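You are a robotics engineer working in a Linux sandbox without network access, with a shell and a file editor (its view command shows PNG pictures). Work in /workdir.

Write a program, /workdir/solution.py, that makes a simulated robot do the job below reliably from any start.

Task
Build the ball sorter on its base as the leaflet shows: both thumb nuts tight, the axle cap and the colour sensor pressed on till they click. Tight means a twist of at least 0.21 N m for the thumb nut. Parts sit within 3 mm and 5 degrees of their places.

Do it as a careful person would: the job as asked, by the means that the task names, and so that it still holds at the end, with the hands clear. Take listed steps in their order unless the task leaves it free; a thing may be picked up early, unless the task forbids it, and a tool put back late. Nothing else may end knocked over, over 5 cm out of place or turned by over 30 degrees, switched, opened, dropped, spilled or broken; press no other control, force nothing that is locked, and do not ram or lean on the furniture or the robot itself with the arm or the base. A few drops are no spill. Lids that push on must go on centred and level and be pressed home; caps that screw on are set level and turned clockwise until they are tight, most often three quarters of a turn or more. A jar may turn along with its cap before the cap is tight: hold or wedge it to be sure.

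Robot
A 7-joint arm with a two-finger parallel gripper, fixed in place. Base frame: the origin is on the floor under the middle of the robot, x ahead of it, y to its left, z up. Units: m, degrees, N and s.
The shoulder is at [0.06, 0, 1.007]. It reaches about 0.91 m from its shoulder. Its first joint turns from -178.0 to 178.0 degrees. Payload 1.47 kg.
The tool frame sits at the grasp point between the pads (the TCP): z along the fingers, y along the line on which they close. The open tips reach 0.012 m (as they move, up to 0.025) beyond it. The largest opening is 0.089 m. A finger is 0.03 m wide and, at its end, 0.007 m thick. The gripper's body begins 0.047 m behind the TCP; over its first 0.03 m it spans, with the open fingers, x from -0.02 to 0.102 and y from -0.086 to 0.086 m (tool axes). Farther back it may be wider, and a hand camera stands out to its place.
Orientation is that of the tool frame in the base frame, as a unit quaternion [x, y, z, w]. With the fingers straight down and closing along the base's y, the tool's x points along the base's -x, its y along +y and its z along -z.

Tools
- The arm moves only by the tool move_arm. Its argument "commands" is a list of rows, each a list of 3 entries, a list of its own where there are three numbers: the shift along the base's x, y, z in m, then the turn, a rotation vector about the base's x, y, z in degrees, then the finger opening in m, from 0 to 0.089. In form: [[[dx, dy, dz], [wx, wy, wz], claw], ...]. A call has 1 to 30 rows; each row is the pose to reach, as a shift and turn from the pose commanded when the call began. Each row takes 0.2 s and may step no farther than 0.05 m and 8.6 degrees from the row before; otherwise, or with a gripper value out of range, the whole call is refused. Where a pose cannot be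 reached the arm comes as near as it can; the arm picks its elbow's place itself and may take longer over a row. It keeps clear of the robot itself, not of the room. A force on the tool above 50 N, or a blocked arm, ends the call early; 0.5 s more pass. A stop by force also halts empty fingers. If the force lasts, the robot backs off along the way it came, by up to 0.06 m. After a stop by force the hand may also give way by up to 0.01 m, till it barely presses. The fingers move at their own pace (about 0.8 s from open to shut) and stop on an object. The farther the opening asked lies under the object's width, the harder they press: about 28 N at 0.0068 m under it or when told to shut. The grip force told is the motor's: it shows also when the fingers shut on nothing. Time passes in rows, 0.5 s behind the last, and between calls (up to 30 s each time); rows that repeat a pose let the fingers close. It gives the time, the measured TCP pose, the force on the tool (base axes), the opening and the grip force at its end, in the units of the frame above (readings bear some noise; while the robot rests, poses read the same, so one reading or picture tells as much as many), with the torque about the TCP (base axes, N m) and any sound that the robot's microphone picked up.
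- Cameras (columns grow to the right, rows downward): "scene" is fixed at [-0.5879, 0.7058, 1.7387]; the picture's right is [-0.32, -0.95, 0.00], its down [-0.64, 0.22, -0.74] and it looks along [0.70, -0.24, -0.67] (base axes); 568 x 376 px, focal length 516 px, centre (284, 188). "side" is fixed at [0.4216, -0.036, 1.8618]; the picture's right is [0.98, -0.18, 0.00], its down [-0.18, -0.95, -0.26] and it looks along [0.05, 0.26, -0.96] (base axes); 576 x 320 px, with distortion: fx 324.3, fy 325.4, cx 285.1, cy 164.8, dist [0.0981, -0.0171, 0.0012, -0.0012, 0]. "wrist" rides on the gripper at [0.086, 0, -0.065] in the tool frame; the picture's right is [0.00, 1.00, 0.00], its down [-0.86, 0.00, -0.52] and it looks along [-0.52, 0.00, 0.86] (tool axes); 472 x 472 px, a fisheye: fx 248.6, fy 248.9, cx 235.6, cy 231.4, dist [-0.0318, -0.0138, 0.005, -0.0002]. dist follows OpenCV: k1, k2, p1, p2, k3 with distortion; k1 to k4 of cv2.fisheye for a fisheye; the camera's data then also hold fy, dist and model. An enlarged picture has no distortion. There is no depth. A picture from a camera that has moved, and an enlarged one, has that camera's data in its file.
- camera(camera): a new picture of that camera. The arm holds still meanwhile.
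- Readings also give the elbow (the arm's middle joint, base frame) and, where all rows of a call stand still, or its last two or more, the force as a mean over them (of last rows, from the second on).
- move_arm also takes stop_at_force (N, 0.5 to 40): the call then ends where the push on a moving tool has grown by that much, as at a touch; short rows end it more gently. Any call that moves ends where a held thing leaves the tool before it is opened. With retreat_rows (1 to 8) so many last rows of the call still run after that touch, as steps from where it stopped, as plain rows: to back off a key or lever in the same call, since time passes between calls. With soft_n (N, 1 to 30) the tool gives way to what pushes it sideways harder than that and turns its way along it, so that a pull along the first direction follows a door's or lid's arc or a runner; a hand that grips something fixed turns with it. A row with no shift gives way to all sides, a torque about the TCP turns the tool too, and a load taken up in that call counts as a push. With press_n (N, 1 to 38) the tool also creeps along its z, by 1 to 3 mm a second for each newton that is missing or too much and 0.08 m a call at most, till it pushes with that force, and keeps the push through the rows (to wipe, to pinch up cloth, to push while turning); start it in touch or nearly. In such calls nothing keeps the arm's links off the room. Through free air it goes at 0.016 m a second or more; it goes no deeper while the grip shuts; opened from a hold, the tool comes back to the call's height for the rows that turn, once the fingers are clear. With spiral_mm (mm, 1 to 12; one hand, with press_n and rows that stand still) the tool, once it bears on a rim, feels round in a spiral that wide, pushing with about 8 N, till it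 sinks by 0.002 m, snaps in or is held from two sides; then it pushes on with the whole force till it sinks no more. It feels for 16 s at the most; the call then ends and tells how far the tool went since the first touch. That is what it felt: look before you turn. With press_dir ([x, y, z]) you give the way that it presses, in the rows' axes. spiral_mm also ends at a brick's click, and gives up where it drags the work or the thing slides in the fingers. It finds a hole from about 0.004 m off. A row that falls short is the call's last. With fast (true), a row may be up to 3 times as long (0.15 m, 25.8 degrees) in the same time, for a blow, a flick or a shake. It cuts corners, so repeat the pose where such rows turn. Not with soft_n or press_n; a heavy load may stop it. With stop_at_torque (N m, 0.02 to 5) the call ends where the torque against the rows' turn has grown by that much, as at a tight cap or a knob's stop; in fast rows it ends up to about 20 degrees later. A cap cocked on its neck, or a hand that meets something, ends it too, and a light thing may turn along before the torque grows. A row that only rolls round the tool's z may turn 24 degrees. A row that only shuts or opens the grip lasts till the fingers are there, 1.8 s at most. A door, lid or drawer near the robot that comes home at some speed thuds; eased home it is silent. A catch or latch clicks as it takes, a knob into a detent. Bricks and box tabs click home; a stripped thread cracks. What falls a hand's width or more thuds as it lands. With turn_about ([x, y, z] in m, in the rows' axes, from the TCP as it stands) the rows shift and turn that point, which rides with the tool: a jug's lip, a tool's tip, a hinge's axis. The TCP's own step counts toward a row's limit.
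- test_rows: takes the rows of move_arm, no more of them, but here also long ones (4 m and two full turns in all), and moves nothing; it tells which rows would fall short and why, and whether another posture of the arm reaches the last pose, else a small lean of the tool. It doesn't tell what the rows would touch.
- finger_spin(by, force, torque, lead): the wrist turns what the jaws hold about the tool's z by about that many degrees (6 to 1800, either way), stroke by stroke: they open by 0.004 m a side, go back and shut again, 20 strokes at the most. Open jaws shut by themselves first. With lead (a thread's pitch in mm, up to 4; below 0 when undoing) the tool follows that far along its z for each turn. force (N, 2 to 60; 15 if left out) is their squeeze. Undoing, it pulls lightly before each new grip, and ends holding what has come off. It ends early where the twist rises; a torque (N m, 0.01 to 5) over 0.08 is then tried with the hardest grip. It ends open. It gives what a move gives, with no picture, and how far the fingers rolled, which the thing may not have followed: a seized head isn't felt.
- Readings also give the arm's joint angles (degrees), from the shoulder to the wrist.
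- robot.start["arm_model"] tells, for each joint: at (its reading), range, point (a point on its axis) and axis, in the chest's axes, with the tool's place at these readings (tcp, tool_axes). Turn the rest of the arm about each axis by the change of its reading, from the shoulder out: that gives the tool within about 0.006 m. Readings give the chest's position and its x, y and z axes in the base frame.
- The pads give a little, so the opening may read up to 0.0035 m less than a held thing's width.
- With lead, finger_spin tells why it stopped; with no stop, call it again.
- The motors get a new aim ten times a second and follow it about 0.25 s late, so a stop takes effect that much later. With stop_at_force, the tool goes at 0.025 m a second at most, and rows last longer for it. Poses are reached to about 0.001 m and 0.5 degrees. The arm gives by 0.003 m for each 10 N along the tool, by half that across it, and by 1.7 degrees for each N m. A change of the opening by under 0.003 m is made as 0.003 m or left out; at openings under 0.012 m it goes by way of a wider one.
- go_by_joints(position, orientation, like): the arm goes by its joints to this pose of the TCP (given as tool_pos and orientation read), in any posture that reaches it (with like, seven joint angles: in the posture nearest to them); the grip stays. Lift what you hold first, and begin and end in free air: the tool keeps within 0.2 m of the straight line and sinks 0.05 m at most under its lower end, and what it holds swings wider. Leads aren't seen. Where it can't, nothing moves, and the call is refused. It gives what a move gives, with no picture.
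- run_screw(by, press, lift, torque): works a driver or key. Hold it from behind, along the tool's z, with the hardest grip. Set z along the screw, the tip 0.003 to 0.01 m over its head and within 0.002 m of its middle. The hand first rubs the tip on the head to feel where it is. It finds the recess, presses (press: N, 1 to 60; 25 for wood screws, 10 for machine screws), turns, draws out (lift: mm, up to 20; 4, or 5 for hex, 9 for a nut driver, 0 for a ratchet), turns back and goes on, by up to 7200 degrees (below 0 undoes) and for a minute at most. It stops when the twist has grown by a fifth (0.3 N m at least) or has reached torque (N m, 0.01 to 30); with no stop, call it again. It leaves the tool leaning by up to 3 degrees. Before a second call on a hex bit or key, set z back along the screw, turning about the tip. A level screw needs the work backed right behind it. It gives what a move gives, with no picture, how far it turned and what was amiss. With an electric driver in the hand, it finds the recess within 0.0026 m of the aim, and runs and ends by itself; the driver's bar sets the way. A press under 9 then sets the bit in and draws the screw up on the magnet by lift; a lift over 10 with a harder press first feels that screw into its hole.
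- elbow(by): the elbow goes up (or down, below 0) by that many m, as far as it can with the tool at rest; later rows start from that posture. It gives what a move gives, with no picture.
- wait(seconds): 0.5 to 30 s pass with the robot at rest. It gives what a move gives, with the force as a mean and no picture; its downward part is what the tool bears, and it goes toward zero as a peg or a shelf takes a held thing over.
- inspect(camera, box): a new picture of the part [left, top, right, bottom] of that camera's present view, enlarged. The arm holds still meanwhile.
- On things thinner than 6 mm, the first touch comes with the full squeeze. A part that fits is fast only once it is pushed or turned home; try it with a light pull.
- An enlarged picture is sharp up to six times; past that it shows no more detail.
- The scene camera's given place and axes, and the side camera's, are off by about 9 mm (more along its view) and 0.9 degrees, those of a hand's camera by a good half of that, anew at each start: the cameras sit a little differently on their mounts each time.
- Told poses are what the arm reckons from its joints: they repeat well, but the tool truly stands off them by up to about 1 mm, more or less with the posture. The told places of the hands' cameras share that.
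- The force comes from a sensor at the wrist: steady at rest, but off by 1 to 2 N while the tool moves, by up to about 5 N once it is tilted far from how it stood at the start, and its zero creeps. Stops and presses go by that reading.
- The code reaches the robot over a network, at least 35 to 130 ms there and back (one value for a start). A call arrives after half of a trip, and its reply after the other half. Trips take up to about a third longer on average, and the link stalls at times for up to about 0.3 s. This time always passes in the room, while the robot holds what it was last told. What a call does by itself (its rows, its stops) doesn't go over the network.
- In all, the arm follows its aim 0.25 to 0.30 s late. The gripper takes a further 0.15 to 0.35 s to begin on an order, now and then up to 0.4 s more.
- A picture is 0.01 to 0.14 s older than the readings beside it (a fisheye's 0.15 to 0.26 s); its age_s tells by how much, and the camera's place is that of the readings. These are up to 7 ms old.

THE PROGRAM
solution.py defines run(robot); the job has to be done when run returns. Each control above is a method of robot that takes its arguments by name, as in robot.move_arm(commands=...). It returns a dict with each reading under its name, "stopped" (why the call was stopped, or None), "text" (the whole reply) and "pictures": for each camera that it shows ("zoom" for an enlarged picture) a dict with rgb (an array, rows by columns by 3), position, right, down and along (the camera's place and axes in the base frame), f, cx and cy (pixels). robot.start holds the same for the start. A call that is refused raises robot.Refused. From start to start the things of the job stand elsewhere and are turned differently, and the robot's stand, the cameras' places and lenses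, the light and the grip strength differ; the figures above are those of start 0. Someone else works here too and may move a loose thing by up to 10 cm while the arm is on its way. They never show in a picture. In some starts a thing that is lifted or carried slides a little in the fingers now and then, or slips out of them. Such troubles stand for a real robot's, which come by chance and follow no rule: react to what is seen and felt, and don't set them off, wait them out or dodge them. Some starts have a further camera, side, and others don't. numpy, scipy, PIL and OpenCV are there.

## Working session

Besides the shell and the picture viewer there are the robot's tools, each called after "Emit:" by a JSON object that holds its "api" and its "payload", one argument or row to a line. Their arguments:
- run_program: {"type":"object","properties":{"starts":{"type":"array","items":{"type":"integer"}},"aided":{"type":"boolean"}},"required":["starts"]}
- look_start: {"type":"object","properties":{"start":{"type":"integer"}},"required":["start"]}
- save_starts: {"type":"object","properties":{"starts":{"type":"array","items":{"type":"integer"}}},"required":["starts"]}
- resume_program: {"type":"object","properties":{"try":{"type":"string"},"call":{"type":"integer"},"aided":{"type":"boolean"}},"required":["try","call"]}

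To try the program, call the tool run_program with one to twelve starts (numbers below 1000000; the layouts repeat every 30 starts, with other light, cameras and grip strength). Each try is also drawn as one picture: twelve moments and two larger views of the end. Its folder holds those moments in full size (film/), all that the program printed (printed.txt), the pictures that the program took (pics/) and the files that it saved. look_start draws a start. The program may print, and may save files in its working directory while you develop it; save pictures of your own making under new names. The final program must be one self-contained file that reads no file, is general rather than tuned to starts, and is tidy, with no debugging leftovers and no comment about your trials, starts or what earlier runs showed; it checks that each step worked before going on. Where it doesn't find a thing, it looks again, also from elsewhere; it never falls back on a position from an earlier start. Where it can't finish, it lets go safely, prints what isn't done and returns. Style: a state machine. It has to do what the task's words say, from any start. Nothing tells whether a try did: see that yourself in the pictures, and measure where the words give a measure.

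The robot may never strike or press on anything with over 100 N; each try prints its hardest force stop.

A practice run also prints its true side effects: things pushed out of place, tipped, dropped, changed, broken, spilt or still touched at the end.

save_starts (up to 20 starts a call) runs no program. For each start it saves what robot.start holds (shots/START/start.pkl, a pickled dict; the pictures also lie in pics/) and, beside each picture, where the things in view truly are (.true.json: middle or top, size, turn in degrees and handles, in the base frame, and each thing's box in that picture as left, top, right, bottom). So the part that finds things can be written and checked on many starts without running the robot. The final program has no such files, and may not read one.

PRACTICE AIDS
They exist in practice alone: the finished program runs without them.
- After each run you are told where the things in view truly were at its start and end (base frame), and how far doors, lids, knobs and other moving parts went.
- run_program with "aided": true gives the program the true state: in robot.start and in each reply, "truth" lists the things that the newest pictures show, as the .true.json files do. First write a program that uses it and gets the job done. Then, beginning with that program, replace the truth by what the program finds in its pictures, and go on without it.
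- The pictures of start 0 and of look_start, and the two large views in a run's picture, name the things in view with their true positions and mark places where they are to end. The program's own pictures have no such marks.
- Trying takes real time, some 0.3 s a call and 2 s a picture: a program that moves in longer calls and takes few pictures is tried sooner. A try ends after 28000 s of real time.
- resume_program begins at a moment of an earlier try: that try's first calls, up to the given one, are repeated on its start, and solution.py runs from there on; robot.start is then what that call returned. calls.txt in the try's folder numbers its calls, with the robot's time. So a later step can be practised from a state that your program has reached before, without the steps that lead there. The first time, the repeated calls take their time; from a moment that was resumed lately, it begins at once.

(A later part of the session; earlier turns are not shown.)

```bash
cd /workdir && cat dev/arm.py dev/plan.py | grep -v '#D$'
```

```text
from functools import cache
from geo import *

SHOULDER = np.array([0.06, 0.0, 1.007])
UPPER_ARM, FOREARM, FOREARM_KINK = 0.2977, 0.3512, 12.7
WRIST_OFFSET, HAND_LENGTH, WRIST_LIMIT = 0.076, 0.247, 165.0
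WIDE = 0.089


def bearing(point):
    return heading(np.asarray(point)[:2] - SHOULDER[:2])


def radius(point):
    return float(np.linalg.norm(np.asarray(point)[:2] - SHOULDER[:2]))


def polar(r, angle, z):
    return np.array([SHOULDER[0] + r * np.cos(np.radians(angle)), SHOULDER[1] + r * np.sin(np.radians(angle)), z])


def hand_pose(point, yaw, pitch=0.0):
    """The tool pointing down with its x axis heading along yaw, then leaned that way by pitch."""
    return pose(point, yaw) @ pose(turn=(180, 0, 0)) @ pose(turn=(0, pitch, 0))


def tip_length(opening):
    """How far the fingertips reach beyond the TCP; they swing forward as they close."""
    return np.sqrt(0.055 ** 2 - (opening / 2 - 0.009) ** 2) - 0.030


def wrist_turn(T):
    """How far the tool is rolled from the posture with its camera facing away from the shoulder."""
    return heading((T[:3, 3] - SHOULDER) @ T[:3, :3])


def wrist_centre(T):
    turn = np.radians(wrist_turn(T))
    return apply(T, (-WRIST_OFFSET * np.cos(turn), -WRIST_OFFSET * np.sin(turn), -HAND_LENGTH))


def stretch(T):
    return float(np.linalg.norm(wrist_centre(T) - SHOULDER))


def wrist_bend(T):
    """How far the hand is bent down from the forearm's line; near zero the wrist is apt to flip over."""
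    line, distance = unit(wrist_centre(T) - SHOULDER), stretch(T)
    corner = slant((distance ** 2 + FOREARM ** 2 - UPPER_ARM ** 2) / (2 * distance * FOREARM))
    return slant(line @ T[:3, 2]) - corner - FOREARM_KINK


def reachable(T):
    return 0.16 < stretch(T) < 0.638 and abs(wrist_turn(T)) < WRIST_LIMIT


def easy(T):
    return reachable(T) and stretch(T) < 0.625 and wrist_bend(T) > 12 and radius(wrist_centre(T)) > 0.15


def hand_boxes(opening):
    """The gripper, its camera and the wrist as boxes (low corner, high corner; mm) in the tool frame."""
    w, t = opening / 2 / MM, tip_length(opening) / MM
    finger = [((-16, w, t - 41), (16, w + 7, t)), ((-9, w + 6, t - 41), (9, w + 14, t - 8)),
              ((-15, w + 2, -52), (15, w + 19, t - 40)), ((-8, w + 15, -90), (8, w + 43, t - 58))]
    mirrored = [((lo[0], -hi[1], lo[2]), (hi[0], -lo[1], hi[2])) for lo, hi in finger]
    body = [((-25, -54, -85), (25, 54, -48)), ((-31, -54, -115), (31, 54, -85)), ((-46, -54, -280), (46, 54, -115)),
            ((72, -16, -104), (112, 16, -60)), ((35, -7, -135), (85, 7, -88)), ((-62, -36, -128), (-34, 36, -82))]
    return np.array(finger + mirrored + body, float)


def box_shape(low, high):
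    return block(*(high - low)[:2], low[2], high[2]).at(*(high + low)[:2] / 2)


def hand_triangles(T, opening):
    """What of the gripper can stand in its camera's view."""
    return np.vstack([box_shape(low - (1.5, 1.5, 0), high + 1.5).triangles(T) for low, high in hand_boxes(opening)[:9]])


@cache
def hand_cloud(opening):
    boxes = hand_boxes(opening)
    return np.vstack([box_shape(*box).cloud(0.003) for box in boxes[:8]]
                     + [box_shape(low - 3, high + 3).cloud(0.008) for low, high in boxes[8:]])


def sweep(A, B, pull_in=0.0):
    """Poses from A to B, one row apart, swinging round the shoulder and never through the wrist's end stop."""
    def describe(T):
        axis = np.cross((0, 0, -1), T[:3, 2])
        lean = unit(axis) * np.degrees(np.arctan2(np.linalg.norm(axis), -T[2, 2]))
        angle = bearing(T[:3, 3])
        roll = wrap(heading(pose(turn=-lean)[:3, :3] @ T[:3, 0]) - angle - wrist_turn(T)) + wrist_turn(T)
        return np.r_[radius(T[:3, 3]), angle, T[2, 3], roll, pose(yaw=-angle)[:3, :3] @ lean]

    def build(v):
        return pose(polar(*v[:3]), v[1]) @ pose(turn=v[4:]) @ hand_pose((0, 0, 0), v[3])

    a, b = describe(A), describe(B)
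    d = b - a
    length = np.linalg.norm([abs(d[0]) + np.pi * pull_in, d[2], max(a[0], b[0]) * np.radians(d[1])])
    turn = np.hypot(d[1] + d[3], np.linalg.norm(d[4:]) + np.radians(abs(d[1])) * np.linalg.norm(a[4:]))
    n = int(max(length / 0.035, turn / 6.5)) + 1
    return [build(a + d * t - np.eye(7)[0] * pull_in * np.sin(np.pi * t)) for t in np.arange(1, n + 1) / n]


def blend(A, B, share):
    turn = Rotation.from_matrix(B[:3, :3] @ A[:3, :3].T).as_rotvec(degrees=True)
    return pose(A[:3, 3] + share * (B - A)[:3, 3], turn=share * turn) @ pose(-A[:3, 3]) @ A


def straight(A, B, step, turn=5.0):
    n = int(max(np.linalg.norm((B - A)[:3, 3]) / step, angle_of(inverse(A) @ B) / turn)) + 1
    return [blend(A, B, k / n) for k in range(1, n + 1)]


class Dropped(Exception):
    """The held part has left the fingers."""


class Arm:
    """Moves by absolute poses. `aim` is the pose last commanded, drawn a little toward the pose read."""

    def __init__(self, robot):
        self.robot = robot
        self.load, self.heard = None, ""
        self.note(robot.start)
        self.claw = min(self.opening, WIDE)

    def note(self, reply):
        """Takes in the readings of a reply and returns why the call was stopped, or None."""
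        self.pose = self.aim = pose(reply["tool_pos"])
        self.pose[:3, :3] = Rotation.from_quat(reply["orientation"]).as_matrix()
        self.opening, self.joints = reply["gripper_width"], reply["joint angles"]
        self.heard += str(reply.get("heard", ""))
        if self.load and (self.opening < self.load - 0.006 or "left the tool" in (reply["stopped"] or "")):
            self.load = None
            raise Dropped
        return reply["stopped"]

    def follow(self, poses, **options):
        """Runs through the poses; returns why it did not get to the last one, or None."""
        poses = [T for A, B in zip([self.aim] + poses, poses) for T in straight(A, B, 0.045, 8.0)]
        while poses:
            chunk, poses = poses[:30], poses[30:]
            if poses:
                chunk, poses = chunk[:-1] + chunk[-2:-1], chunk[-1:] + poses
            rows = [[(T - self.aim)[:3, 3].tolist(),
                     Rotation.from_matrix(T[:3, :3] @ self.aim[:3, :3].T).as_rotvec(degrees=True).tolist(), self.claw]
                    for T in chunk]
            stopped = self.note(self.robot.move_arm(commands=rows, **options))
            if stopped or "press_n" in options:
                return stopped
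            miss = inverse(chunk[-1]) @ self.pose
            if np.linalg.norm(miss[:3, 3]) > 0.008 or angle_of(miss) > 3:
                return "fell short"
            if np.linalg.norm(miss[:3, 3]) < 0.003:
                self.aim = blend(chunk[-1], self.pose, 0.25)
        return None

    def line(self, T, step=0.02, **options):
        return self.follow(straight(self.aim, T, step) + [T], **options)

    def rise(self, height, step=0.02):
        return self.line(raised(self.aim, height), step)

    def press(self, force, poses=None, **options):
        return self.follow(poses or [self.aim] * 8, press_n=force, press_dir=[0, 0, -1], **options)

    def grip(self, opening):
        self.load, self.claw = None, float(np.clip(opening, 0, WIDE))
        return self.follow([self.aim] * 2)

    def tangled(self):
        return abs(self.joints[2]) > 55 or abs(self.joints[4]) > 110

    def unwind(self):
        """Rises into free air and takes the plain posture, elbow up and wrist in mid range."""
        angle = bearing(self.pose[:3, 3])
        if self.pose[2, 3] < 0.94:
            self.rise(0.95 - self.pose[2, 3], 0.03)
        high = self.pose.copy()
        high[:3, 3] = polar(0.42, angle, 1.12)
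        self.line(high, 0.035)
        goal = hand_pose(high[:3, 3], angle)
        try:
            self.note(self.robot.go_by_joints(position=goal[:3, 3].tolist(),
                                              orientation=Rotation.from_matrix(goal[:3, :3]).as_quat().tolist(),
                                              like=[angle, -10, 0, 105, 0, 85, 0]))
        except self.robot.Refused:
            self.follow(sweep(self.pose, goal))
from copy import copy
from functools import partial
from room import *

PICK_PLAY, RELEASE_PLAY = 0.010, 0.007
TIP_GAP = 0.001


@dataclass
class Grasp:
    """`tool` is the pose to close the fingers in, `held` the part's pose in the tool frame after that."""
    tool: np.ndarray
    held: np.ndarray
    width: float
    cost: float

    def resembles(self, other):
        change = inverse(self.tool) @ other.tool
        return angle_of(change) < 12 and np.linalg.norm(change[:3, 3]) < 0.012


def hand_cost(T, opening, tight, others):
    """What speaks against lowering the open hand to T; None if it can't be done.

    The hand must not touch the relief `tight`, and should keep some way off the relief `others`.
    """
    hand = apply(T, hand_cloud(round(opening, 3)))
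    if tight.gap(hand, 1) < TIP_GAP * 0.9 or not (reachable(T) and reachable(raised(T, 0.04))) or wrist_bend(T) < -12:
        return None
    crowding = sum(cost for margin, cost in ((3, 3.0), (6, 1.0), (12, 0.3)) if others.gap(hand, margin) < 0)
    return crowding + (wrist_turn(T) / 150) ** 2 + max(stretch(T) - 0.61, 0) * 30 + max(12 - wrist_bend(T), 0) / 8


def cheapest(options):
    """The (cost, choice) of least cost; None if no option has one."""
    return min((option for option in options if option[0] is not None), key=lambda option: option[0], default=None)


def placing(kind, place, held, width, relief):
    """The best pose that a held part can take at its place, as (cost, pose); None if there is none."""
    turn = kind.period * round(15 / kind.period) if kind.toothed else kind.period or 15
    goals = [place @ pose(yaw=yaw) for yaw in np.arange(0, 360, turn)]
    return cheapest((hand_cost(goal @ inverse(held), width + RELEASE_PLAY, relief, relief), goal) for goal in goals)


def laying(kind, held, width):
    """How to let go of a held part so that it comes to rest as nearly upright as can be.

    Returns (cost, the tool's pose for a table at the origin), or None.
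    """
    options = []
    for pitch in range(-32, 61, 4):
        tool = hand_pose((0, 0, 0), 0, pitch)
        T = tool @ held
        footing = kind.footings[np.argmin(kind.footings @ T[2, :3])]
        tipping, foot = slant(-footing @ T[2, :3]), (kind.shape.points @ T[2, :3]).min() + T[2, 3]
        drop = max(foot + TIP_GAP + 0.0003 - (hand_cloud(round(width + RELEASE_PLAY, 3)) @ tool[2, :3]).min(), 0)
        if drop < 0.0045 and tipping < 20:
            cost = slant(-footing[2]) / 5 + tipping / 4 + drop / 0.002 + abs(pitch) / 30
            options.append((cost, pose(np.r_[-apply(T, kind.middle)[:2], drop - foot]) @ tool))
    return cheapest(options)


def grip_pose(grip, yaw, pitch, lift, back):
    """The tool's pose in the part's frame, `lift` mm short of the grip's far end and `back` mm short of its side."""
    lean = np.sin(np.radians(pitch))
    inset = lift + 15 * abs(lean)
    tips = (12 * lean - back * np.sign(lean), 0, grip.low + inset if abs(pitch) <= 90 else grip.high - inset)
    point = apply(pose((grip.x, grip.y, 0), yaw), tips) * MM
    return hand_pose(point, yaw, pitch) @ pose((0, 0, -tip_length(grip.width * MM)))


def bite(grip, local):
    """How many mm of the grip's middle line lie between the pads."""
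    line = apply(inverse(local), [(grip.x * MM, grip.y * MM, z * MM) for z in np.arange(grip.low + 0.5, grip.high)])
    return np.sum((np.abs(line[:, 0]) < 0.015) & (line[:, 2] < tip_length(grip.width * MM)))


def attitudes(part, grip):
    """The ways of the hand worth trying on a grip, as (yaw, pitch, roll, back) in the part's frame."""
    up = part.pose[2, :3]
    yaws = range(0, 360, 15) if grip.across is None else (grip.across - 90, grip.across + 90)
    if part.upright:
        rolls = [roll for roll in (0, -5, 5, -10, 10, -15, 15) if abs(roll) * grip.width <= 360]
        rolls = (0,) if grip.across is None or part.kind is DECK else rolls
        return product(yaws, (0, 8, -8, 16, -16, 24, -24, 32, 40), rolls, (0,))
    if grip.across is None:
        yaws = yaws[::2] if up[2] < -0.97 else (heading(up), heading(-up))
    tools = ((yaw, pitch, up @ hand_pose((0, 0, 0), yaw, pitch)[:3, :3])
             for yaw in yaws for pitch in range(-174, 180, 6))
    return [(yaw, pitch, 0, back) for yaw, pitch, (x, y, z) in tools for back in range(0, 16, 3)
            if abs(y) < 0.5 and z < -0.48 and x > -0.55]


def grasps(part, grips, ending, tight, others):
    """The ways to take a part, best first. ending(held, width) tells the cost of putting it down again, or None."""
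    options, endings = [], {}
    for number, grip in enumerate(grips):
        width = grip.width * MM
        pads = pose((0, 0, tip_length(width) - 0.008))
        for yaw, pitch, roll, back in attitudes(part, grip):
            deepest = -round(grip.under * min(abs(pitch) / 40, 1))
            for lift in range(deepest if part.upright else -4, int((grip.high - grip.low) / 2) + 1, 2):
                local = grip_pose(grip, yaw, pitch, lift, back)
                tool = part.pose @ local @ about(pads, pose(turn=(roll, 0, 0)))
                cost = hand_cost(tool, width + PICK_PLAY, tight, others)
                if cost is None or bite(grip, local) < 4:
                    continue
                key = (number, 0 if part.kind.round else yaw, pitch, lift, back)
                if key not in endings:
                    endings[key] = ending(inverse(local), width)
                if endings[key]:
                    cost += endings[key][0] + grip.cost + slant(-tool[2, 2]) / 8 + abs(roll) / 3
                    cost += 20 / bite(grip, local) + max(lift - deepest, 0) / (3 if grip.under else 6)
                    options.append(Grasp(tool, inverse(local), width, cost))
                    break
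    return sorted(options, key=lambda grasp: grasp.cost)


def pinches(part, tight, others):
    """Ways to shut the fingers on a part across any direction, which turns it square to them."""
    points, options = apply(part.pose, part.kind.shape.points), []
    for yaw, pitch in product(range(0, 360, 10), range(-24, 41, 8)):
        height = points[:, 2].min() + 0.002 + 0.015 * abs(np.sin(np.radians(pitch)))
        tool = hand_pose(np.r_[part.middle[:2], height], yaw, pitch)
        span = apply(inverse(tool), points)[:, 1]
        width = np.ptp(span)
        if width + PICK_PLAY < WIDE:
            tool = tool @ pose((0, span.min() + width / 2, -tip_length(0)))
            cost = hand_cost(tool, width + PICK_PLAY, tight, others)
            if cost is not None:
                options.append(Grasp(tool, inverse(tool) @ part.pose, width, cost + abs(pitch) / 8 + width / 0.01))
    return options


def dragging(part, room):
    """How to draw a part to where it can be grasped, with the shut fingertips lengthwise on its top.

    Returns (cost, the tool's poses at the start and at the end), or None.
    """
    kind, relief, options = part.kind, room.relief(part), []
    body = apply(part.pose, kind.rough.cloud(0.004))
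    top = body[body[:, 2] > body[:, 2].max() - 0.002].mean(0) + (0, 0, tip_length(0))
    least_gap = min(relief.gap(body, 1), 0) - 0.002
    for angle, distance in product(range(0, 360, 20), (0.012, 0.028)):
        way = apply(pose(yaw=angle), (1, 0, 0))
        shift, starts = pose(way * distance), [hand_pose(top, angle + turn) for turn in (0, 180)]
        hand = cheapest((hand_cost(T, 0, relief, relief), T) for T in starts
                        if hand_cost(shift @ T, 0, relief, relief) is not None)
        if hand and all(relief.gap(body + way * gone, 1) > least_gap for gone in np.arange(distance, 0, -0.004)):
            moved = Sighting(kind, shift @ part.pose)
            after = grasps(moved, kind.all_grips, partial(laying, kind), room.relief(part, [moved]), relief)
            brink = relief.gap(moved.middle[None] + way * 0.005, 1)
            options.append((hand[0] + (after[0].cost if after else 30) + brink / 0.003, (hand[1], shift @ hand[1])))
    return cheapest(options)


def hemmed_in(room):
    """The loose parts that the hand could not get at once the sorter has grown as far as their step."""
    future, found = copy(room), []
    future.fitted, future.spots = dict(room.fitted), []
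    for step in (step for step in STEPS if step not in room.fitted):
        kind, relief = step.kind, future.relief()
        for part in (s for s in room.loose() if s.kind is kind and s.near(room.base[:3, 3], 0.28)):
            options = grasps(part, kind.all_grips, partial(laying, kind), future.relief(plus=[part]), relief)
            if all(relief.gap(apply(g.tool, hand_cloud(round(g.width + PICK_PLAY, 3))), 6) < 0 for g in options):
                found.append(part)
        future.fitted[step] = inverse(room.base) @ future.place(step)
    return found


def route(A, B, cloud, relief, low):
    """A path from straight above A to straight above B that keeps the cloud (tool frame) clear of everything.

    With `low` it climbs as late and comes down as early as it can.
    """
    options = []
    for pull_in in (0, 0.05, 0.1, 0.16, 0.24):
        path = [A] + sweep(A, B, pull_in)
        needed = np.array([T[2, 3] for T in path])
        if low:
            needed[1:-1] = needed.min()
        for k in range(len(path) - 1):
            for T in [path[k]] + straight(path[k], path[k + 1], 0.012):
                needed[k:k + 2] = np.maximum(needed[k:k + 2], T[2, 3] + 0.012 - relief.gap(apply(T, cloud), 12))
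        k = np.arange(len(path))
        heights = np.max(needed - 0.02 * np.maximum(np.abs(k - k[:, None]) - 1, 0), axis=1)
        path = [raised(T, z - T[2, 3]) for T, z in zip(path, heights)]
        strain = max(max(stretch(T) - 0.635, 0.15 - radius(wrist_centre(T)), 0) for T in path)
        options.append((heights.max() + 0.6 * pull_in + 20 * strain, path))
        if not strain and heights.max() < max(A[2, 3], B[2, 3]) + 0.1:
            break
    return cheapest(options)[1]
```

Emit:
{"api": "run_program", "payload": {
  "starts": [84,85,86,87,88,89,92,93,94,95,97,98]
}}

```text
start 84: the program ran to its end; ended at 1274 s after 512 calls; force stops 0; side effects: none; picture: runs/044_start84/film.png
truly, at the start (base frame, m): motor middle [0.206, 0.418, 0.763], turned 72.0 degrees; small gear middle [0.057, 0.432, 0.75], turned 132.0 degrees; large gear middle [0.054, 0.553, 0.761], turned -18.0 degrees; chute middle [0.272, 0.51, 0.769], turned 135.0 degrees; catch cup middle [0.569, 0.04, 0.754], turned -150.0 degrees; chute middle [0.204, 0.325, 0.769], turned 120.0 degrees; catch cup middle [0.692, -0.077, 0.754], turned 118.0 degrees; chute middle [0.132, 0.728, 0.769], turned 178.0 degrees; catch cup middle [0.733, 0.054, 0.754], turned -55.0 degrees; pillar middle [0.15, 0.506, 0.771], turned 117.0 degrees; pillar middle [0.149, 0.399, 0.771], turned -31.0 degrees; deck plate middle [0.794, 0.277, 0.765], turned 52.0 degrees; pocket disc middle [0.344, 0.585, 0.754], turned 104.0 degrees; feed tube middle [0.657, 0.304, 0.763], turned -138.0 degrees; hopper middle [0.215, 0.652, 0.761], turned 78.0 degrees; sensor bracket middle [0.204, 0.539, 0.76], turned -163.0 degrees
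truly, at the end (base frame, m): motor middle [0.479, 0.38, 0.775], turned 45.0 degrees; small gear middle [0.479, 0.38, 0.791], turned 108.0 degrees; large gear middle [0.449, 0.351, 0.802], turned -64.0 degrees; chute middle [0.382, 0.356, 0.781], turned 175.0 degrees; catch cup middle [0.325, 0.361, 0.766], turned -140.0 degrees; chute middle [0.402, 0.302, 0.781], turned -135.0 degrees; catch cup middle [0.361, 0.262, 0.766], turned 163.0 degrees; chute middle [0.455, 0.283, 0.781], turned -85.0 degrees; catch cup middle [0.46, 0.226, 0.766], turned 25.0 degrees; pillar middle [0.518, 0.281, 0.783], turned 72.0 degrees; pillar middle [0.38, 0.42, 0.783], turned -46.0 degrees; deck plate middle [0.456, 0.357, 0.825], turned -45.0 degrees; pocket disc middle [0.449, 0.351, 0.837], turned 125.0 degrees; feed tube middle [0.459, 0.407, 0.845], turned -100.0 degrees; hopper middle [0.456, 0.39, 0.877], turned 52.0 degrees; sensor bracket middle [0.52, 0.362, 0.842], turned -170.0 degrees
The ball sorter is built.

start 85: the program ran to its end; ended at 1466 s after 592 calls; force stops 0; side effects: none; picture: runs/044_start85/film.png
truly, at the start (base frame, m): motor middle [0.287, 0.36, 0.763], turned 44.0 degrees; small gear middle [0.207, 0.399, 0.75], turned -100.0 degrees; large gear middle [0.244, 0.736, 0.761], turned 38.0 degrees; chute middle [0.318, 0.258, 0.769], turned 168.0 degrees; catch cup middle [0.751, -0.074, 0.754], turned 119.0 degrees; chute middle [0.313, 0.55, 0.769], turned 150.0 degrees; catch cup middle [0.582, 0.096, 0.754], turned -2.0 degrees; chute middle [0.363, 0.488, 0.769], turned -169.0 degrees; catch cup middle [0.703, 0.088, 0.754], turned 137.0 degrees; pillar middle [0.169, 0.58, 0.771], turned -165.0 degrees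; pillar middle [0.111, 0.467, 0.771], turned -147.0 degrees; deck plate middle [0.846, 0.213, 0.764], turned 29.0 degrees; pocket disc middle [0.447, 0.599, 0.754], turned 160.0 degrees; feed tube middle [0.682, 0.266, 0.763], turned 101.0 degrees; hopper middle [0.261, 0.466, 0.761], turned -162.0 degrees; sensor bracket middle [0.543, 0.487, 0.76], turned 171.0 degrees
truly, at the end (base frame, m): motor middle [0.55, 0.38, 0.775], turned 45.0 degrees; small gear middle [0.551, 0.38, 0.791], turned -132.0 degrees; large gear middle [0.52, 0.35, 0.802], turned -15.0 degrees; chute middle [0.453, 0.356, 0.781], turned 175.0 degrees; catch cup middle [0.396, 0.361, 0.766], turned 129.0 degrees; chute middle [0.472, 0.303, 0.781], turned -135.0 degrees; catch cup middle [0.432, 0.262, 0.766], turned 13.0 degrees; chute middle [0.525, 0.283, 0.781], turned -85.0 degrees; catch cup middle [0.53, 0.226, 0.766], turned -158.0 degrees; pillar middle [0.59, 0.281, 0.783], turned 150.0 degrees; pillar middle [0.451, 0.42, 0.783], turned 172.0 degrees; deck plate middle [0.527, 0.356, 0.825], turned -45.0 degrees; pocket disc middle [0.52, 0.35, 0.837], turned 125.0 degrees; feed tube middle [0.53, 0.406, 0.845], turned -100.0 degrees; hopper middle [0.528, 0.39, 0.877], turned 173.0 degrees; sensor bracket middle [0.591, 0.362, 0.842], turned -170.0 degrees
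The ball sorter is built.

start 86: the program ran to its end; ended at 1361 s after 543 calls; force stops 0; side effects: none; picture: runs/044_start86/film.png
truly, at the start (base frame, m): motor middle [0.298, -0.028, 0.763], turned -153.0 degrees; small gear middle [0.377, 0.037, 0.75], turned -30.0 degrees; large gear middle [0.39, 0.199, 0.761], turned 19.0 degrees; chute middle [0.309, -0.142, 0.769], turned -74.0 degrees; catch cup middle [0.372, -0.348, 0.754], turned 15.0 degrees; chute middle [0.443, 0.326, 0.769], turned -75.0 degrees; catch cup middle [0.297, -0.364, 0.754], turned 26.0 degrees; chute middle [0.41, 0.115, 0.769], turned -130.0 degrees; catch cup middle [0.425, -0.448, 0.754], turned 2.0 degrees; pillar middle [0.715, 0.19, 0.771], turned -131.0 degrees; pillar middle [0.455, 0.237, 0.771], turned 112.0 degrees; deck plate middle [0.608, -0.575, 0.762], turned 37.0 degrees; pocket disc middle [0.565, 0.043, 0.754], turned -110.0 degrees; feed tube middle [0.324, -0.51, 0.763], turned -74.0 degrees; hopper middle [0.579, 0.174, 0.761], turned 131.0 degrees; sensor bracket middle [0.682, 0.101, 0.76], turned 1.0 degrees
truly, at the end (base frame, m): motor middle [0.558, -0.17, 0.775], turned 180.0 degrees; small gear middle [0.557, -0.17, 0.791], turned -57.0 degrees; large gear middle [0.515, -0.17, 0.802], turned -36.0 degrees; chute middle [0.471, -0.119, 0.781], turned 130.0 degrees; catch cup middle [0.435, -0.075, 0.766], turned 25.0 degrees; chute middle [0.448, -0.17, 0.781], turned -180.0 degrees; catch cup middle [0.39, -0.17, 0.766], turned 72.0 degrees; chute middle [0.472, -0.221, 0.781], turned -130.0 degrees; catch cup middle [0.434, -0.266, 0.766], turned -83.0 degrees; pillar middle [0.515, -0.269, 0.783], turned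 -176.0 degrees; pillar middle [0.514, -0.072, 0.783], turned 67.0 degrees; deck plate middle [0.524, -0.169, 0.825], turned -90.0 degrees; pocket disc middle [0.515, -0.17, 0.837], turned -100.0 degrees; feed tube middle [0.562, -0.136, 0.845], turned -145.0 degrees; hopper middle [0.548, -0.145, 0.877], turned 106.0 degrees; sensor bracket middle [0.574, -0.211, 0.842], turned 145.0 degrees
The ball sorter is built.

start 87: the program ran to its end; ended at 1716 s after 681 calls; force stops 0; side effects: none; picture: runs/044_start87/film.png
truly, at the start (base frame, m): motor middle [0.32, 0.185, 0.763], turned 121.0 degrees; small gear middle [0.374, 0.273, 0.75], turned -103.0 degrees; large gear middle [0.306, -0.068, 0.761], turned -10.0 degrees; chute middle [0.396, 0.059, 0.769], turned -110.0 degrees; catch cup middle [0.372, -0.6, 0.754], turned 133.0 degrees; chute middle [0.449, 0.164, 0.769], turned 169.0 degrees; catch cup middle [0.382, -0.397, 0.754], turned 165.0 degrees; chute middle [0.655, -0.067, 0.769], turned 29.0 degrees; catch cup middle [0.308, -0.37, 0.754], turned -65.0 degrees; pillar middle [0.317, 0.109, 0.771], turned -19.0 degrees; pillar middle [0.585, 0.156, 0.771], turned -102.0 degrees; deck plate middle [0.588, -0.479, 0.765], turned -76.0 degrees; pocket disc middle [0.497, 0.054, 0.754], turned -80.0 degrees; feed tube middle [0.457, -0.658, 0.763], turned 84.0 degrees; hopper middle [0.54, 0.287, 0.761], turned -2.0 degrees; sensor bracket middle [0.72, 0.027, 0.76], turned -96.0 degrees
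truly, at the end (base frame, m): motor middle [0.558, -0.17, 0.775], turned 90.0 degrees; small gear middle [0.558, -0.169, 0.791], turned -161.0 degrees; large gear middle [0.515, -0.17, 0.802], turned -19.0 degrees; chute middle [0.472, -0.118, 0.781], turned 130.0 degrees; catch cup middle [0.435, -0.074, 0.766], turned 160.0 degrees; chute middle [0.448, -0.17, 0.781], turned -180.0 degrees; catch cup middle [0.391, -0.17, 0.766], turned -165.0 degrees; chute middle [0.472, -0.221, 0.781], turned -130.0 degrees; catch cup middle [0.435, -0.266, 0.766], turned -136.0 degrees; pillar middle [0.515, -0.072, 0.783], turned -54.0 degrees; pillar middle [0.515, -0.267, 0.783], turned -147.0 degrees; deck plate middle [0.526, -0.169, 0.825], turned -90.0 degrees; pocket disc middle [0.515, -0.17, 0.837], turned -100.0 degrees; feed tube middle [0.563, -0.136, 0.845], turned -145.0 degrees; hopper middle [0.549, -0.145, 0.877], turned -40.0 degrees; sensor bracket middle [0.576, -0.211, 0.842], turned 145.0 degrees
The ball sorter is built.

start 88: the program ran to its end; ended at 1302 s after 538 calls; force stops 0; side effects: none; picture: runs/044_start88/film.png
truly, at the start (base frame, m): motor middle [0.37, 0.403, 0.763], turned 32.0 degrees; small gear middle [0.217, 0.589, 0.75], turned -36.0 degrees; large gear middle [0.234, 0.448, 0.761], turned -152.0 degrees; chute middle [0.33, 0.478, 0.769], turned -121.0 degrees; catch cup middle [0.664, 0.001, 0.754], turned 133.0 degrees; chute middle [0.305, 0.72, 0.769], turned 110.0 degrees; catch cup middle [0.656, -0.131, 0.754], turned 5.0 degrees; chute middle [0.305, 0.562, 0.769], turned 10.0 degrees; catch cup middle [0.587, 0.028, 0.754], turned 151.0 degrees; pillar middle [0.184, 0.337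, 0.771], turned 52.0 degrees; pillar middle [0.227, 0.251, 0.771], turned -133.0 degrees; deck plate middle [0.899, 0.119, 0.764], turned 34.0 degrees; pocket disc middle [0.456, 0.522, 0.754], turned -32.0 degrees; feed tube middle [0.801, -0.05, 0.763], turned 108.0 degrees; hopper middle [0.382, 0.613, 0.761], turned -135.0 degrees; sensor bracket middle [0.658, 0.308, 0.76], turned -172.0 degrees
truly, at the end (base frame, m): motor middle [0.55, 0.31, 0.775], turned 45.0 degrees; small gear middle [0.55, 0.31, 0.791], turned -72.0 degrees; large gear middle [0.52, 0.28, 0.802], turned 165.0 degrees; chute middle [0.453, 0.285, 0.781], turned 175.0 degrees; catch cup middle [0.396, 0.29, 0.766], turned 144.0 degrees; chute middle [0.472, 0.232, 0.781], turned -135.0 degrees; catch cup middle [0.432, 0.191, 0.766], turned 47.0 degrees; chute middle [0.525, 0.212, 0.781], turned -85.0 degrees; catch cup middle [0.531, 0.155, 0.766], turned -129.0 degrees; pillar middle [0.589, 0.21, 0.783], turned -7.0 degrees; pillar middle [0.45, 0.348, 0.783], turned -149.0 degrees; deck plate middle [0.527, 0.286, 0.825], turned -45.0 degrees; pocket disc middle [0.52, 0.28, 0.837], turned -55.0 degrees; feed tube middle [0.529, 0.336, 0.845], turned -100.0 degrees; hopper middle [0.527, 0.321, 0.877], turned -161.0 degrees; sensor bracket middle [0.591, 0.291, 0.842], turned -170.0 degrees
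The ball sorter is built.

start 89: the program ran to its end; ended at 1307 s after 528 calls; force stops 0; side effects: none; picture: runs/044_start89/film.png
truly, at the start (base frame, m): motor middle [0.462, 0.135, 0.763], turned -150.0 degrees; small gear middle [0.525, 0.12, 0.75], turned -178.0 degrees; large gear middle [0.317, 0.074, 0.761], turned -49.0 degrees; chute middle [0.467, 0.038, 0.769], turned 180.0 degrees; catch cup middle [0.356, -0.369, 0.754], turned -6.0 degrees; chute middle [0.678, 0.245, 0.769], turned -61.0 degrees; catch cup middle [0.29, -0.239, 0.754], turned 1.0 degrees; chute middle [0.539, 0.308, 0.769], turned -122.0 degrees; catch cup middle [0.341, -0.636, 0.754], turned -95.0 degrees; pillar middle [0.37, 0.216, 0.771], turned -8.0 degrees; pillar middle [0.395, 0.043, 0.771], turned 87.0 degrees; deck plate middle [0.576, -0.496, 0.765], turned -90.0 degrees; pocket disc middle [0.415, 0.32, 0.754], turned 11.0 degrees; feed tube middle [0.428, -0.416, 0.763], turned -172.0 degrees; hopper middle [0.569, 0.186, 0.761], turned -168.0 degrees; sensor bracket middle [0.671, 0.107, 0.76], turned 15.0 degrees
truly, at the end (base frame, m): motor middle [0.557, -0.17, 0.775], turned -180.0 degrees; small gear middle [0.556, -0.17, 0.791], turned 138.0 degrees; large gear middle [0.514, -0.17, 0.802], turned -93.0 degrees; chute middle [0.471, -0.118, 0.781], turned 130.0 degrees; catch cup middle [0.434, -0.075, 0.766], turned 4.0 degrees; chute middle [0.447, -0.17, 0.781], turned -180.0 degrees; catch cup middle [0.389, -0.17, 0.766], turned 31.0 degrees; chute middle [0.471, -0.221, 0.781], turned -130.0 degrees; catch cup middle [0.434, -0.266, 0.766], turned -166.0 degrees; pillar middle [0.514, -0.268, 0.783], turned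 -68.0 degrees; pillar middle [0.514, -0.072, 0.783], turned 72.0 degrees; deck plate middle [0.524, -0.169, 0.825], turned -90.0 degrees; pocket disc middle [0.515, -0.17, 0.837], turned -10.0 degrees; feed tube middle [0.562, -0.136, 0.845], turned -145.0 degrees; hopper middle [0.548, -0.146, 0.877], turned 168.0 degrees; sensor bracket middle [0.574, -0.211, 0.842], turned 145.0 degrees
The ball sorter is built.

start 92: the program ran to its end; ended at 1328 s after 526 calls; force stops 0; side effects: none; picture: runs/044_start92/film.png
truly, at the start (base frame, m): motor middle [0.2, 0.594, 0.763], turned 92.0 degrees; small gear middle [0.379, 0.428, 0.75], turned -83.0 degrees; large gear middle [0.198, 0.38, 0.761], turned 24.0 degrees; chute middle [0.24, 0.45, 0.769], turned 158.0 degrees; catch cup middle [0.704, -0.086, 0.754], turned -25.0 degrees; chute middle [0.31, 0.638, 0.769], turned -16.0 degrees; catch cup middle [0.434, 0.139, 0.754], turned 177.0 degrees; chute middle [0.316, 0.368, 0.769], turned -43.0 degrees; catch cup middle [0.651, 0.113, 0.754], turned -180.0 degrees; pillar middle [0.312, 0.466, 0.771], turned 117.0 degrees; pillar middle [0.346, 0.72, 0.771], turned -10.0 degrees; deck plate middle [0.855, 0.162, 0.765], turned -39.0 degrees; pocket disc middle [0.44, 0.517, 0.754], turned 42.0 degrees; feed tube middle [0.728, -0.006, 0.763], turned 56.0 degrees; hopper middle [0.544, 0.658, 0.761], turned -116.0 degrees; sensor bracket middle [0.349, 0.558, 0.76], turned -133.0 degrees
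truly, at the end (base frame, m): motor middle [0.586, 0.345, 0.775], turned 45.0 degrees; small gear middle [0.586, 0.345, 0.791], turned -102.0 degrees; large gear middle [0.555, 0.315, 0.802], turned -23.0 degrees; chute middle [0.488, 0.32, 0.781], turned 175.0 degrees; catch cup middle [0.431, 0.325, 0.766], turned -31.0 degrees; chute middle [0.507, 0.267, 0.781], turned -135.0 degrees; catch cup middle [0.467, 0.227, 0.766], turned -167.0 degrees; chute middle [0.56, 0.248, 0.781], turned -85.0 degrees; catch cup middle [0.565, 0.191, 0.766], turned -115.0 degrees; pillar middle [0.486, 0.385, 0.783], turned 102.0 degrees; pillar middle [0.625, 0.245, 0.783], turned -54.0 degrees; deck plate middle [0.562, 0.321, 0.825], turned -45.0 degrees; pocket disc middle [0.555, 0.315, 0.837], turned 35.0 degrees; feed tube middle [0.564, 0.371, 0.845], turned -100.0 degrees; hopper middle [0.562, 0.355, 0.877], turned -126.0 degrees; sensor bracket middle [0.626, 0.327, 0.842], turned -170.0 degrees
The ball sorter is built.

start 93: the program ran to its end; ended at 1573 s after 653 calls; force stops 0; side effects: none; picture: runs/044_start93/film.png
truly, at the start (base frame, m): motor middle [0.387, 0.407, 0.763], turned -102.0 degrees; small gear middle [0.302, 0.366, 0.75], turned 160.0 degrees; large gear middle [0.235, 0.562, 0.761], turned 158.0 degrees; chute middle [0.427, 0.152, 0.769], turned 167.0 degrees; catch cup middle [0.734, -0.097, 0.754], turned -119.0 degrees; chute middle [0.265, 0.478, 0.769], turned 15.0 degrees; catch cup middle [0.715, 0.05, 0.754], turned 50.0 degrees; chute middle [0.616, 0.445, 0.769], turned -94.0 degrees; catch cup middle [0.656, -0.003, 0.754], turned -131.0 degrees; pillar middle [0.207, 0.385, 0.771],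 turned 73.0 degrees; pillar middle [0.338, 0.507, 0.771], turned -143.0 degrees; deck plate middle [0.861, 0.145, 0.765], turned -38.0 degrees; pocket disc middle [0.48, 0.557, 0.754], turned 119.0 degrees; feed tube middle [0.756, -0.025, 0.763], turned 119.0 degrees; hopper middle [0.139, 0.476, 0.761], turned 31.0 degrees; sensor bracket middle [0.378, 0.688, 0.76], turned -58.0 degrees
truly, at the end (base frame, m): motor middle [0.586, 0.345, 0.775], turned -135.0 degrees; small gear middle [0.586, 0.345, 0.791], turned 138.0 degrees; large gear middle [0.556, 0.315, 0.802], turned 116.0 degrees; chute middle [0.488, 0.321, 0.781], turned 175.0 degrees; catch cup middle [0.431, 0.326, 0.766], turned -146.0 degrees; chute middle [0.508, 0.267, 0.781], turned -135.0 degrees; catch cup middle [0.467, 0.227, 0.766], turned 80.0 degrees; chute middle [0.561, 0.248, 0.781], turned -85.0 degrees; catch cup middle [0.567, 0.191, 0.766], turned -51.0 degrees; pillar middle [0.486, 0.385, 0.783], turned 43.0 degrees; pillar middle [0.625, 0.246, 0.783], turned -172.0 degrees; deck plate middle [0.562, 0.323, 0.825], turned -45.0 degrees; pocket disc middle [0.555, 0.315, 0.837], turned 124.0 degrees; feed tube middle [0.565, 0.373, 0.845], turned -100.0 degrees; hopper middle [0.562, 0.357, 0.877], turned -10.0 degrees; sensor bracket middle [0.627, 0.328, 0.842], turned -171.0 degrees
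The ball sorter is built.

start 94: the program ran to its end; ended at 1452 s after 577 calls; force stops 0; side effects: none; picture: runs/044_start94/film.png
truly, at the start (base frame, m): motor middle [0.217, 0.441, 0.763], turned -121.0 degrees; small gear middle [0.105, 0.619, 0.75], turned -101.0 degrees; large gear middle [0.161, 0.511, 0.761], turned -112.0 degrees; chute middle [0.578, 0.506, 0.769], turned 119.0 degrees; catch cup middle [0.758, 0.018, 0.754], turned 29.0 degrees; chute middle [0.318, 0.499, 0.769], turned 56.0 degrees; catch cup middle [0.304, 0.261, 0.754], turned -5.0 degrees; chute middle [0.372, 0.456, 0.769], turned 21.0 degrees; catch cup middle [0.621, -0.03, 0.754], turned 98.0 degrees; pillar middle [0.295, 0.409, 0.771], turned 178.0 degrees; pillar middle [0.182, 0.609, 0.771], turned 157.0 degrees; deck plate middle [0.796, 0.197, 0.765], turned 150.0 degrees; pocket disc middle [0.412, 0.592, 0.754], turned -43.0 degrees; feed tube middle [0.56, 0.045, 0.763], turned 30.0 degrees; hopper middle [0.261, 0.669, 0.761], turned 115.0 degrees; sensor bracket middle [0.502, 0.532, 0.76], turned -132.0 degrees
truly, at the end (base frame, m): motor middle [0.549, 0.381, 0.775], turned -135.0 degrees; small gear middle [0.549, 0.381, 0.791], turned -147.0 degrees; large gear middle [0.519, 0.351, 0.802], turned -154.0 degrees; chute middle [0.452, 0.356, 0.781], turned 175.0 degrees; catch cup middle [0.395, 0.361, 0.766], turned 39.0 degrees; chute middle [0.472, 0.303, 0.781], turned -135.0 degrees; catch cup middle [0.431, 0.262, 0.766], turned -19.0 degrees; chute middle [0.525, 0.283, 0.781], turned -85.0 degrees; catch cup middle [0.531, 0.226, 0.766], turned 178.0 degrees; pillar middle [0.45, 0.419, 0.783], turned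 163.0 degrees; pillar middle [0.588, 0.281, 0.783], turned 112.0 degrees; deck plate middle [0.526, 0.358, 0.825], turned -45.0 degrees; pocket disc middle [0.52, 0.35, 0.837], turned -55.0 degrees; feed tube middle [0.529, 0.408, 0.845], turned -100.0 degrees; hopper middle [0.526, 0.392, 0.877], turned 76.0 degrees; sensor bracket middle [0.591, 0.364, 0.842], turned -171.0 degrees
The ball sorter is built.

start 95: the program ran to its end; ended at 1332 s after 541 calls; force stops 0; side effects: none; picture: runs/044_start95/film.png
truly, at the start (base frame, m): motor middle [0.145, 0.537, 0.763], turned -69.0 degrees; small gear middle [0.123, 0.653, 0.75], turned -141.0 degrees; large gear middle [0.05, 0.497, 0.761], turned -106.0 degrees; chute middle [0.056, 0.614, 0.769], turned 180.0 degrees; catch cup middle [0.538, 0.08, 0.754], turned -7.0 degrees; chute middle [0.145, 0.435, 0.769], turned 41.0 degrees; catch cup middle [0.271, 0.218, 0.754], turned -14.0 degrees; chute middle [0.306, 0.45, 0.769], turned -151.0 degrees; catch cup middle [0.633, 0.028, 0.754], turned 37.0 degrees; pillar middle [0.223, 0.297, 0.771], turned 94.0 degrees; pillar middle [0.193, 0.635, 0.771], turned 130.0 degrees; deck plate middle [0.778, 0.183, 0.765], turned -42.0 degrees; pocket disc middle [0.315, 0.61, 0.754], turned -29.0 degrees; feed tube middle [0.533, 0.197, 0.763], turned 45.0 degrees; hopper middle [0.176, 0.354, 0.761], turned 21.0 degrees; sensor bracket middle [0.228, 0.418, 0.76], turned -160.0 degrees
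truly, at the end (base frame, m): motor middle [0.48, 0.38, 0.775], turned -135.0 degrees; small gear middle [0.48, 0.38, 0.791], turned 168.0 degrees; large gear middle [0.449, 0.35, 0.802], turned -153.0 degrees; chute middle [0.382, 0.356, 0.781], turned 175.0 degrees; catch cup middle [0.325, 0.361, 0.766], turned -12.0 degrees; chute middle [0.402, 0.303, 0.781], turned -135.0 degrees; catch cup middle [0.361, 0.261, 0.766], turned -9.0 degrees; chute middle [0.455, 0.283, 0.781], turned -85.0 degrees; catch cup middle [0.46, 0.225, 0.766], turned 118.0 degrees; pillar middle [0.38, 0.419, 0.783], turned 96.0 degrees; pillar middle [0.518, 0.28, 0.783], turned 84.0 degrees; deck plate middle [0.457, 0.357, 0.825], turned -45.0 degrees; pocket disc middle [0.449, 0.35, 0.837], turned -55.0 degrees; feed tube middle [0.46, 0.407, 0.845], turned -100.0 degrees; hopper middle [0.457, 0.391, 0.877], turned -4.0 degrees; sensor bracket middle [0.522, 0.363, 0.842], turned -170.0 degrees
The ball sorter is built.

start 97: the program ran to its end; ended at 2029 s after 792 calls; force stops 0; side effects: sort rest was pushed out of place; picture: runs/044_start97/film.png
truly, at the start (base frame, m): motor middle [0.082, 0.544, 0.763], turned 117.0 degrees; small gear middle [0.292, 0.606, 0.75], turned -60.0 degrees; large gear middle [0.343, 0.467, 0.761], turned -24.0 degrees; chute middle [0.189, 0.617, 0.769], turned -41.0 degrees; catch cup middle [0.627, 0.014, 0.754], turned 175.0 degrees; chute middle [0.224, 0.698, 0.769], turned -4.0 degrees; catch cup middle [0.646, 0.156, 0.754], turned -63.0 degrees; chute middle [0.279, 0.409, 0.769], turned 73.0 degrees; catch cup middle [0.762, -0.103, 0.754], turned 19.0 degrees; pillar middle [0.199, 0.39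, 0.771], turned -171.0 degrees; pillar middle [0.221, 0.488, 0.771], turned 178.0 degrees; deck plate middle [0.906, 0.215, 0.764], turned 10.0 degrees; pocket disc middle [0.417, 0.566, 0.754], turned 64.0 degrees; feed tube middle [0.769, 0.05, 0.763], turned -37.0 degrees; hopper middle [0.457, 0.716, 0.761], turned 131.0 degrees; sensor bracket middle [0.515, 0.503, 0.76], turned 155.0 degrees
truly, at the end (base frame, m): motor middle [0.549, 0.381, 0.775], turned 45.0 degrees; small gear middle [0.549, 0.381, 0.791], turned -86.0 degrees; large gear middle [0.52, 0.351, 0.802], turned -21.0 degrees; chute middle [0.452, 0.356, 0.781], turned 171.0 degrees; catch cup middle [0.395, 0.362, 0.766], turned -175.0 degrees; chute middle [0.472, 0.303, 0.781], turned -135.0 degrees; catch cup middle [0.431, 0.263, 0.766], turned -48.0 degrees; chute middle [0.525, 0.283, 0.781], turned -85.0 degrees; catch cup middle [0.531, 0.226, 0.766], turned 98.0 degrees; pillar middle [0.451, 0.42, 0.783], turned 159.0 degrees; pillar middle [0.589, 0.281, 0.783], turned 166.0 degrees; deck plate middle [0.527, 0.359, 0.825], turned -45.0 degrees; pocket disc middle [0.52, 0.35, 0.837], turned 35.0 degrees; feed tube middle [0.529, 0.409, 0.845], turned -100.0 degrees; hopper middle [0.527, 0.392, 0.877], turned 92.0 degrees; sensor bracket middle [0.591, 0.365, 0.842], turned -170.0 degrees
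The ball sorter is built.

start 98: the program ran to its end; ended at 1361 s after 537 calls; force stops 0; side effects: none; picture: runs/044_start98/film.png
truly, at the start (base frame, m): motor middle [0.59, 0.298, 0.763], turned 5.0 degrees; small gear middle [0.747, 0.278, 0.75], turned 141.0 degrees; large gear middle [0.335, 0.162, 0.761], turned 79.0 degrees; chute middle [0.283, 0.32, 0.769], turned -101.0 degrees; catch cup middle [0.423, -0.467, 0.754], turned -104.0 degrees; chute middle [0.458, 0.337, 0.769], turned -137.0 degrees; catch cup middle [0.448, -0.287, 0.754], turned -115.0 degrees; chute middle [0.35, 0.265, 0.769], turned 87.0 degrees; catch cup middle [0.357, -0.29, 0.754], turned 170.0 degrees; pillar middle [0.703, 0.375, 0.771], turned -15.0 degrees; pillar middle [0.51, 0.403, 0.771], turned 81.0 degrees; deck plate middle [0.608, -0.288, 0.765], turned 180.0 degrees; pocket disc middle [0.513, 0.207, 0.754], turned -177.0 degrees; feed tube middle [0.604, -0.438, 0.763], turned 169.0 degrees; hopper middle [0.332, 0.405, 0.761], turned 14.0 degrees; sensor bracket middle [0.671, -0.06, 0.76], turned 178.0 degrees
truly, at the end (base frame, m): motor middle [0.558, -0.021, 0.775], turned 0.0 degrees; small gear middle [0.558, -0.021, 0.791], turned 3.0 degrees; large gear middle [0.515, -0.02, 0.802], turned 55.0 degrees; chute middle [0.471, 0.032, 0.781], turned 130.0 degrees; catch cup middle [0.434, 0.075, 0.766], turned -94.0 degrees; chute middle [0.447, -0.02, 0.781], turned 176.0 degrees; catch cup middle [0.391, -0.02, 0.766], turned -84.0 degrees; chute middle [0.471, -0.072, 0.781], turned -130.0 degrees; catch cup middle [0.434, -0.116, 0.766], turned -110.0 degrees; pillar middle [0.515, -0.119, 0.783], turned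 -59.0 degrees; pillar middle [0.514, 0.078, 0.783], turned 51.0 degrees; deck plate middle [0.524, -0.021, 0.825], turned -90.0 degrees; pocket disc middle [0.515, -0.02, 0.837], turned 170.0 degrees; feed tube middle [0.562, 0.012, 0.845], turned -145.0 degrees; hopper middle [0.548, 0.003, 0.877], turned -41.0 degrees; sensor bracket middle [0.574, -0.062, 0.842], turned 145.0 degrees
The ball sorter is built.
```

View /workdir/runs/044_start97/film.png

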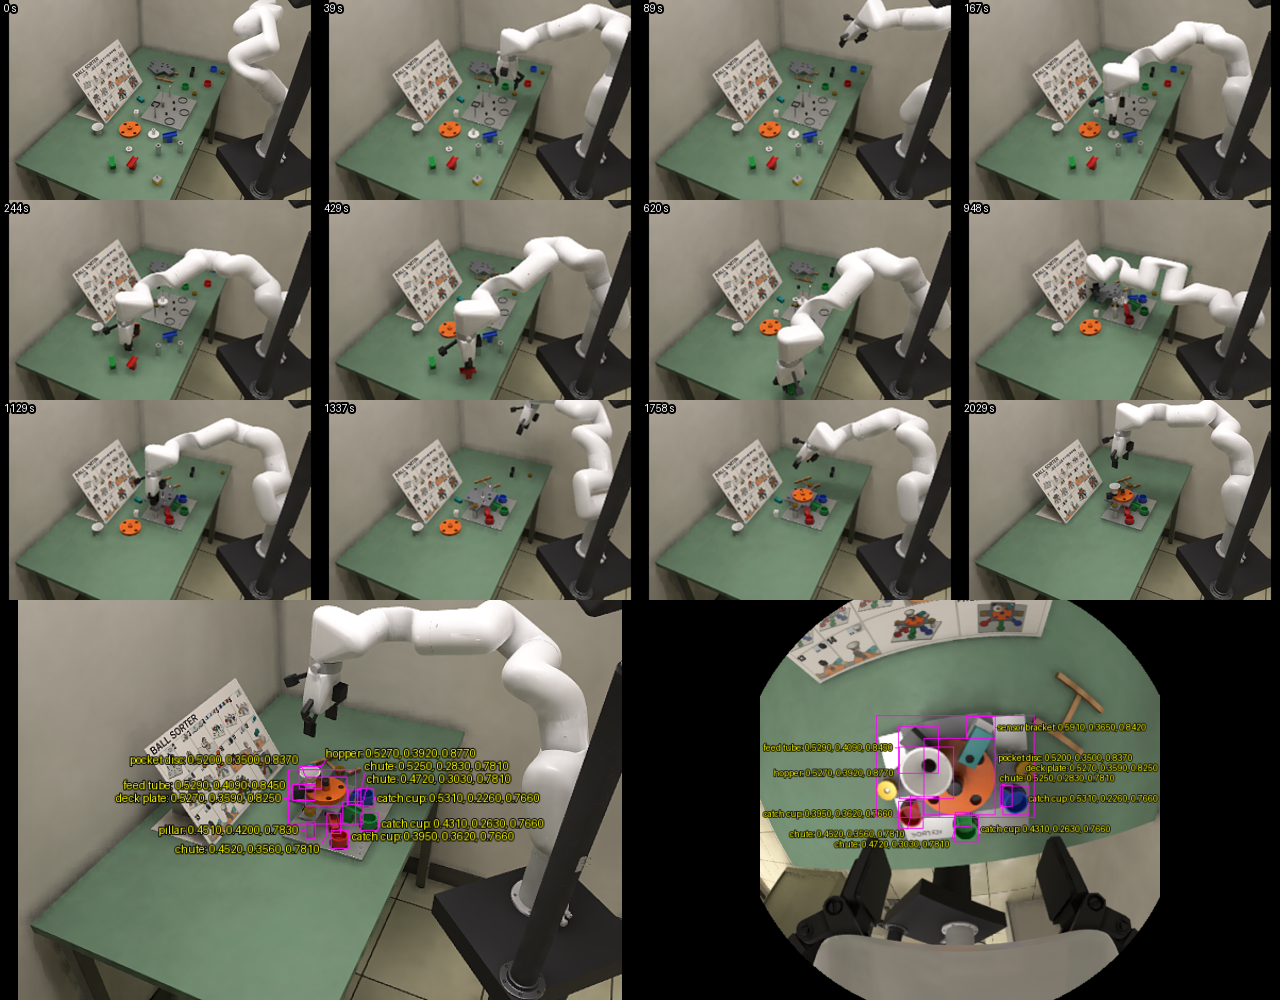

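```bash
cd /workdir; ls runs/044_start97 runs/044_start97/film; ls runs/044_start97/pics | wc -l; head -c 1500 runs/044_start97/calls.txt; grep -n "left the tool" runs/044_*/calls.txt | cut -c1-250
```

```text
runs/044_start97:
calls.txt
film
film.png
pics
printed.txt
solution.py

runs/044_start97/film:
00_0s.png
01_39s.png
02_89s.png
03_167s.png
04_244s.png
05_429s.png
06_620s.png
07_948s.png
08_1129s.png
09_1337s.png
10_1758s.png
11_2029s.png
442
1 1.4 s move_arm
2 4.8 s go_by_joints
3 8.6 s move_arm
4 8.6 s inspect
5 14.2 s move_arm
6 14.2 s inspect
7 17.6 s move_arm
8 17.7 s inspect
9 20.5 s move_arm
10 20.6 s inspect
11 23.4 s move_arm
12 23.5 s inspect
13 26.7 s move_arm
14 26.8 s inspect
15 32.4 s move_arm
16 35.6 s go_by_joints
17 39.0 s move_arm
18 41.2 s move_arm
19 43.6 s move_arm
20 45.9 s move_arm
21 47.0 s move_arm
22 47.1 s inspect
23 49.3 s move_arm
24 51.3 s move_arm
25 57.0 s move_arm
26 60.8 s move_arm
27 60.8 s inspect
28 65.1 s move_arm
29 66.1 s move_arm
30 66.2 s inspect
31 67.4 s move_arm
32 69.4 s move_arm
33 69.5 s inspect
34 72.1 s move_arm
35 72.2 s inspect
36 74.8 s move_arm
37 74.8 s inspect
38 77.5 s move_arm
39 77.5 s inspect
40 80.3 s move_arm
41 80.4 s inspect
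42 83.2 s move_arm
43 83.2 s inspect
44 85.9 s move_arm
45 85.9 s inspect
46 88.5 s move_arm
47 88.6 s inspect
48 91.3 s move_arm
49 91.3 s inspect
50 119.3 s move_arm
51 120.5 s move_arm
52 121.5 s move_arm
53 121.5 s inspect
54 123.8 s move_arm
55 124.8 s move_arm
56 124.8 s inspect
57 130.6 s move_arm
58 131.6 s move_arm
59 131.6 s inspect
60 135.2 s move_arm
61 136.8 s move_arm
62 138.7 s move_arm
63 143.1 s move_arm
64 144.5 s move_arm
65 144.5 s inspect
66 145.0 s inspect
67 146.2 s move_arm
68 150.1 s move_arm
69 151.5 s move_arm
70 153.1 s move_arm
71 153.2 s inspect
72 155.3 s move_arm
73 157.8 s move_arm
74 157.8 s inspect
75 160.1 s move_arm
76 161.1 s move_arm
77 161.2 s inspect
78 167.4 s move_arm
79 168.6 s move_arm
```

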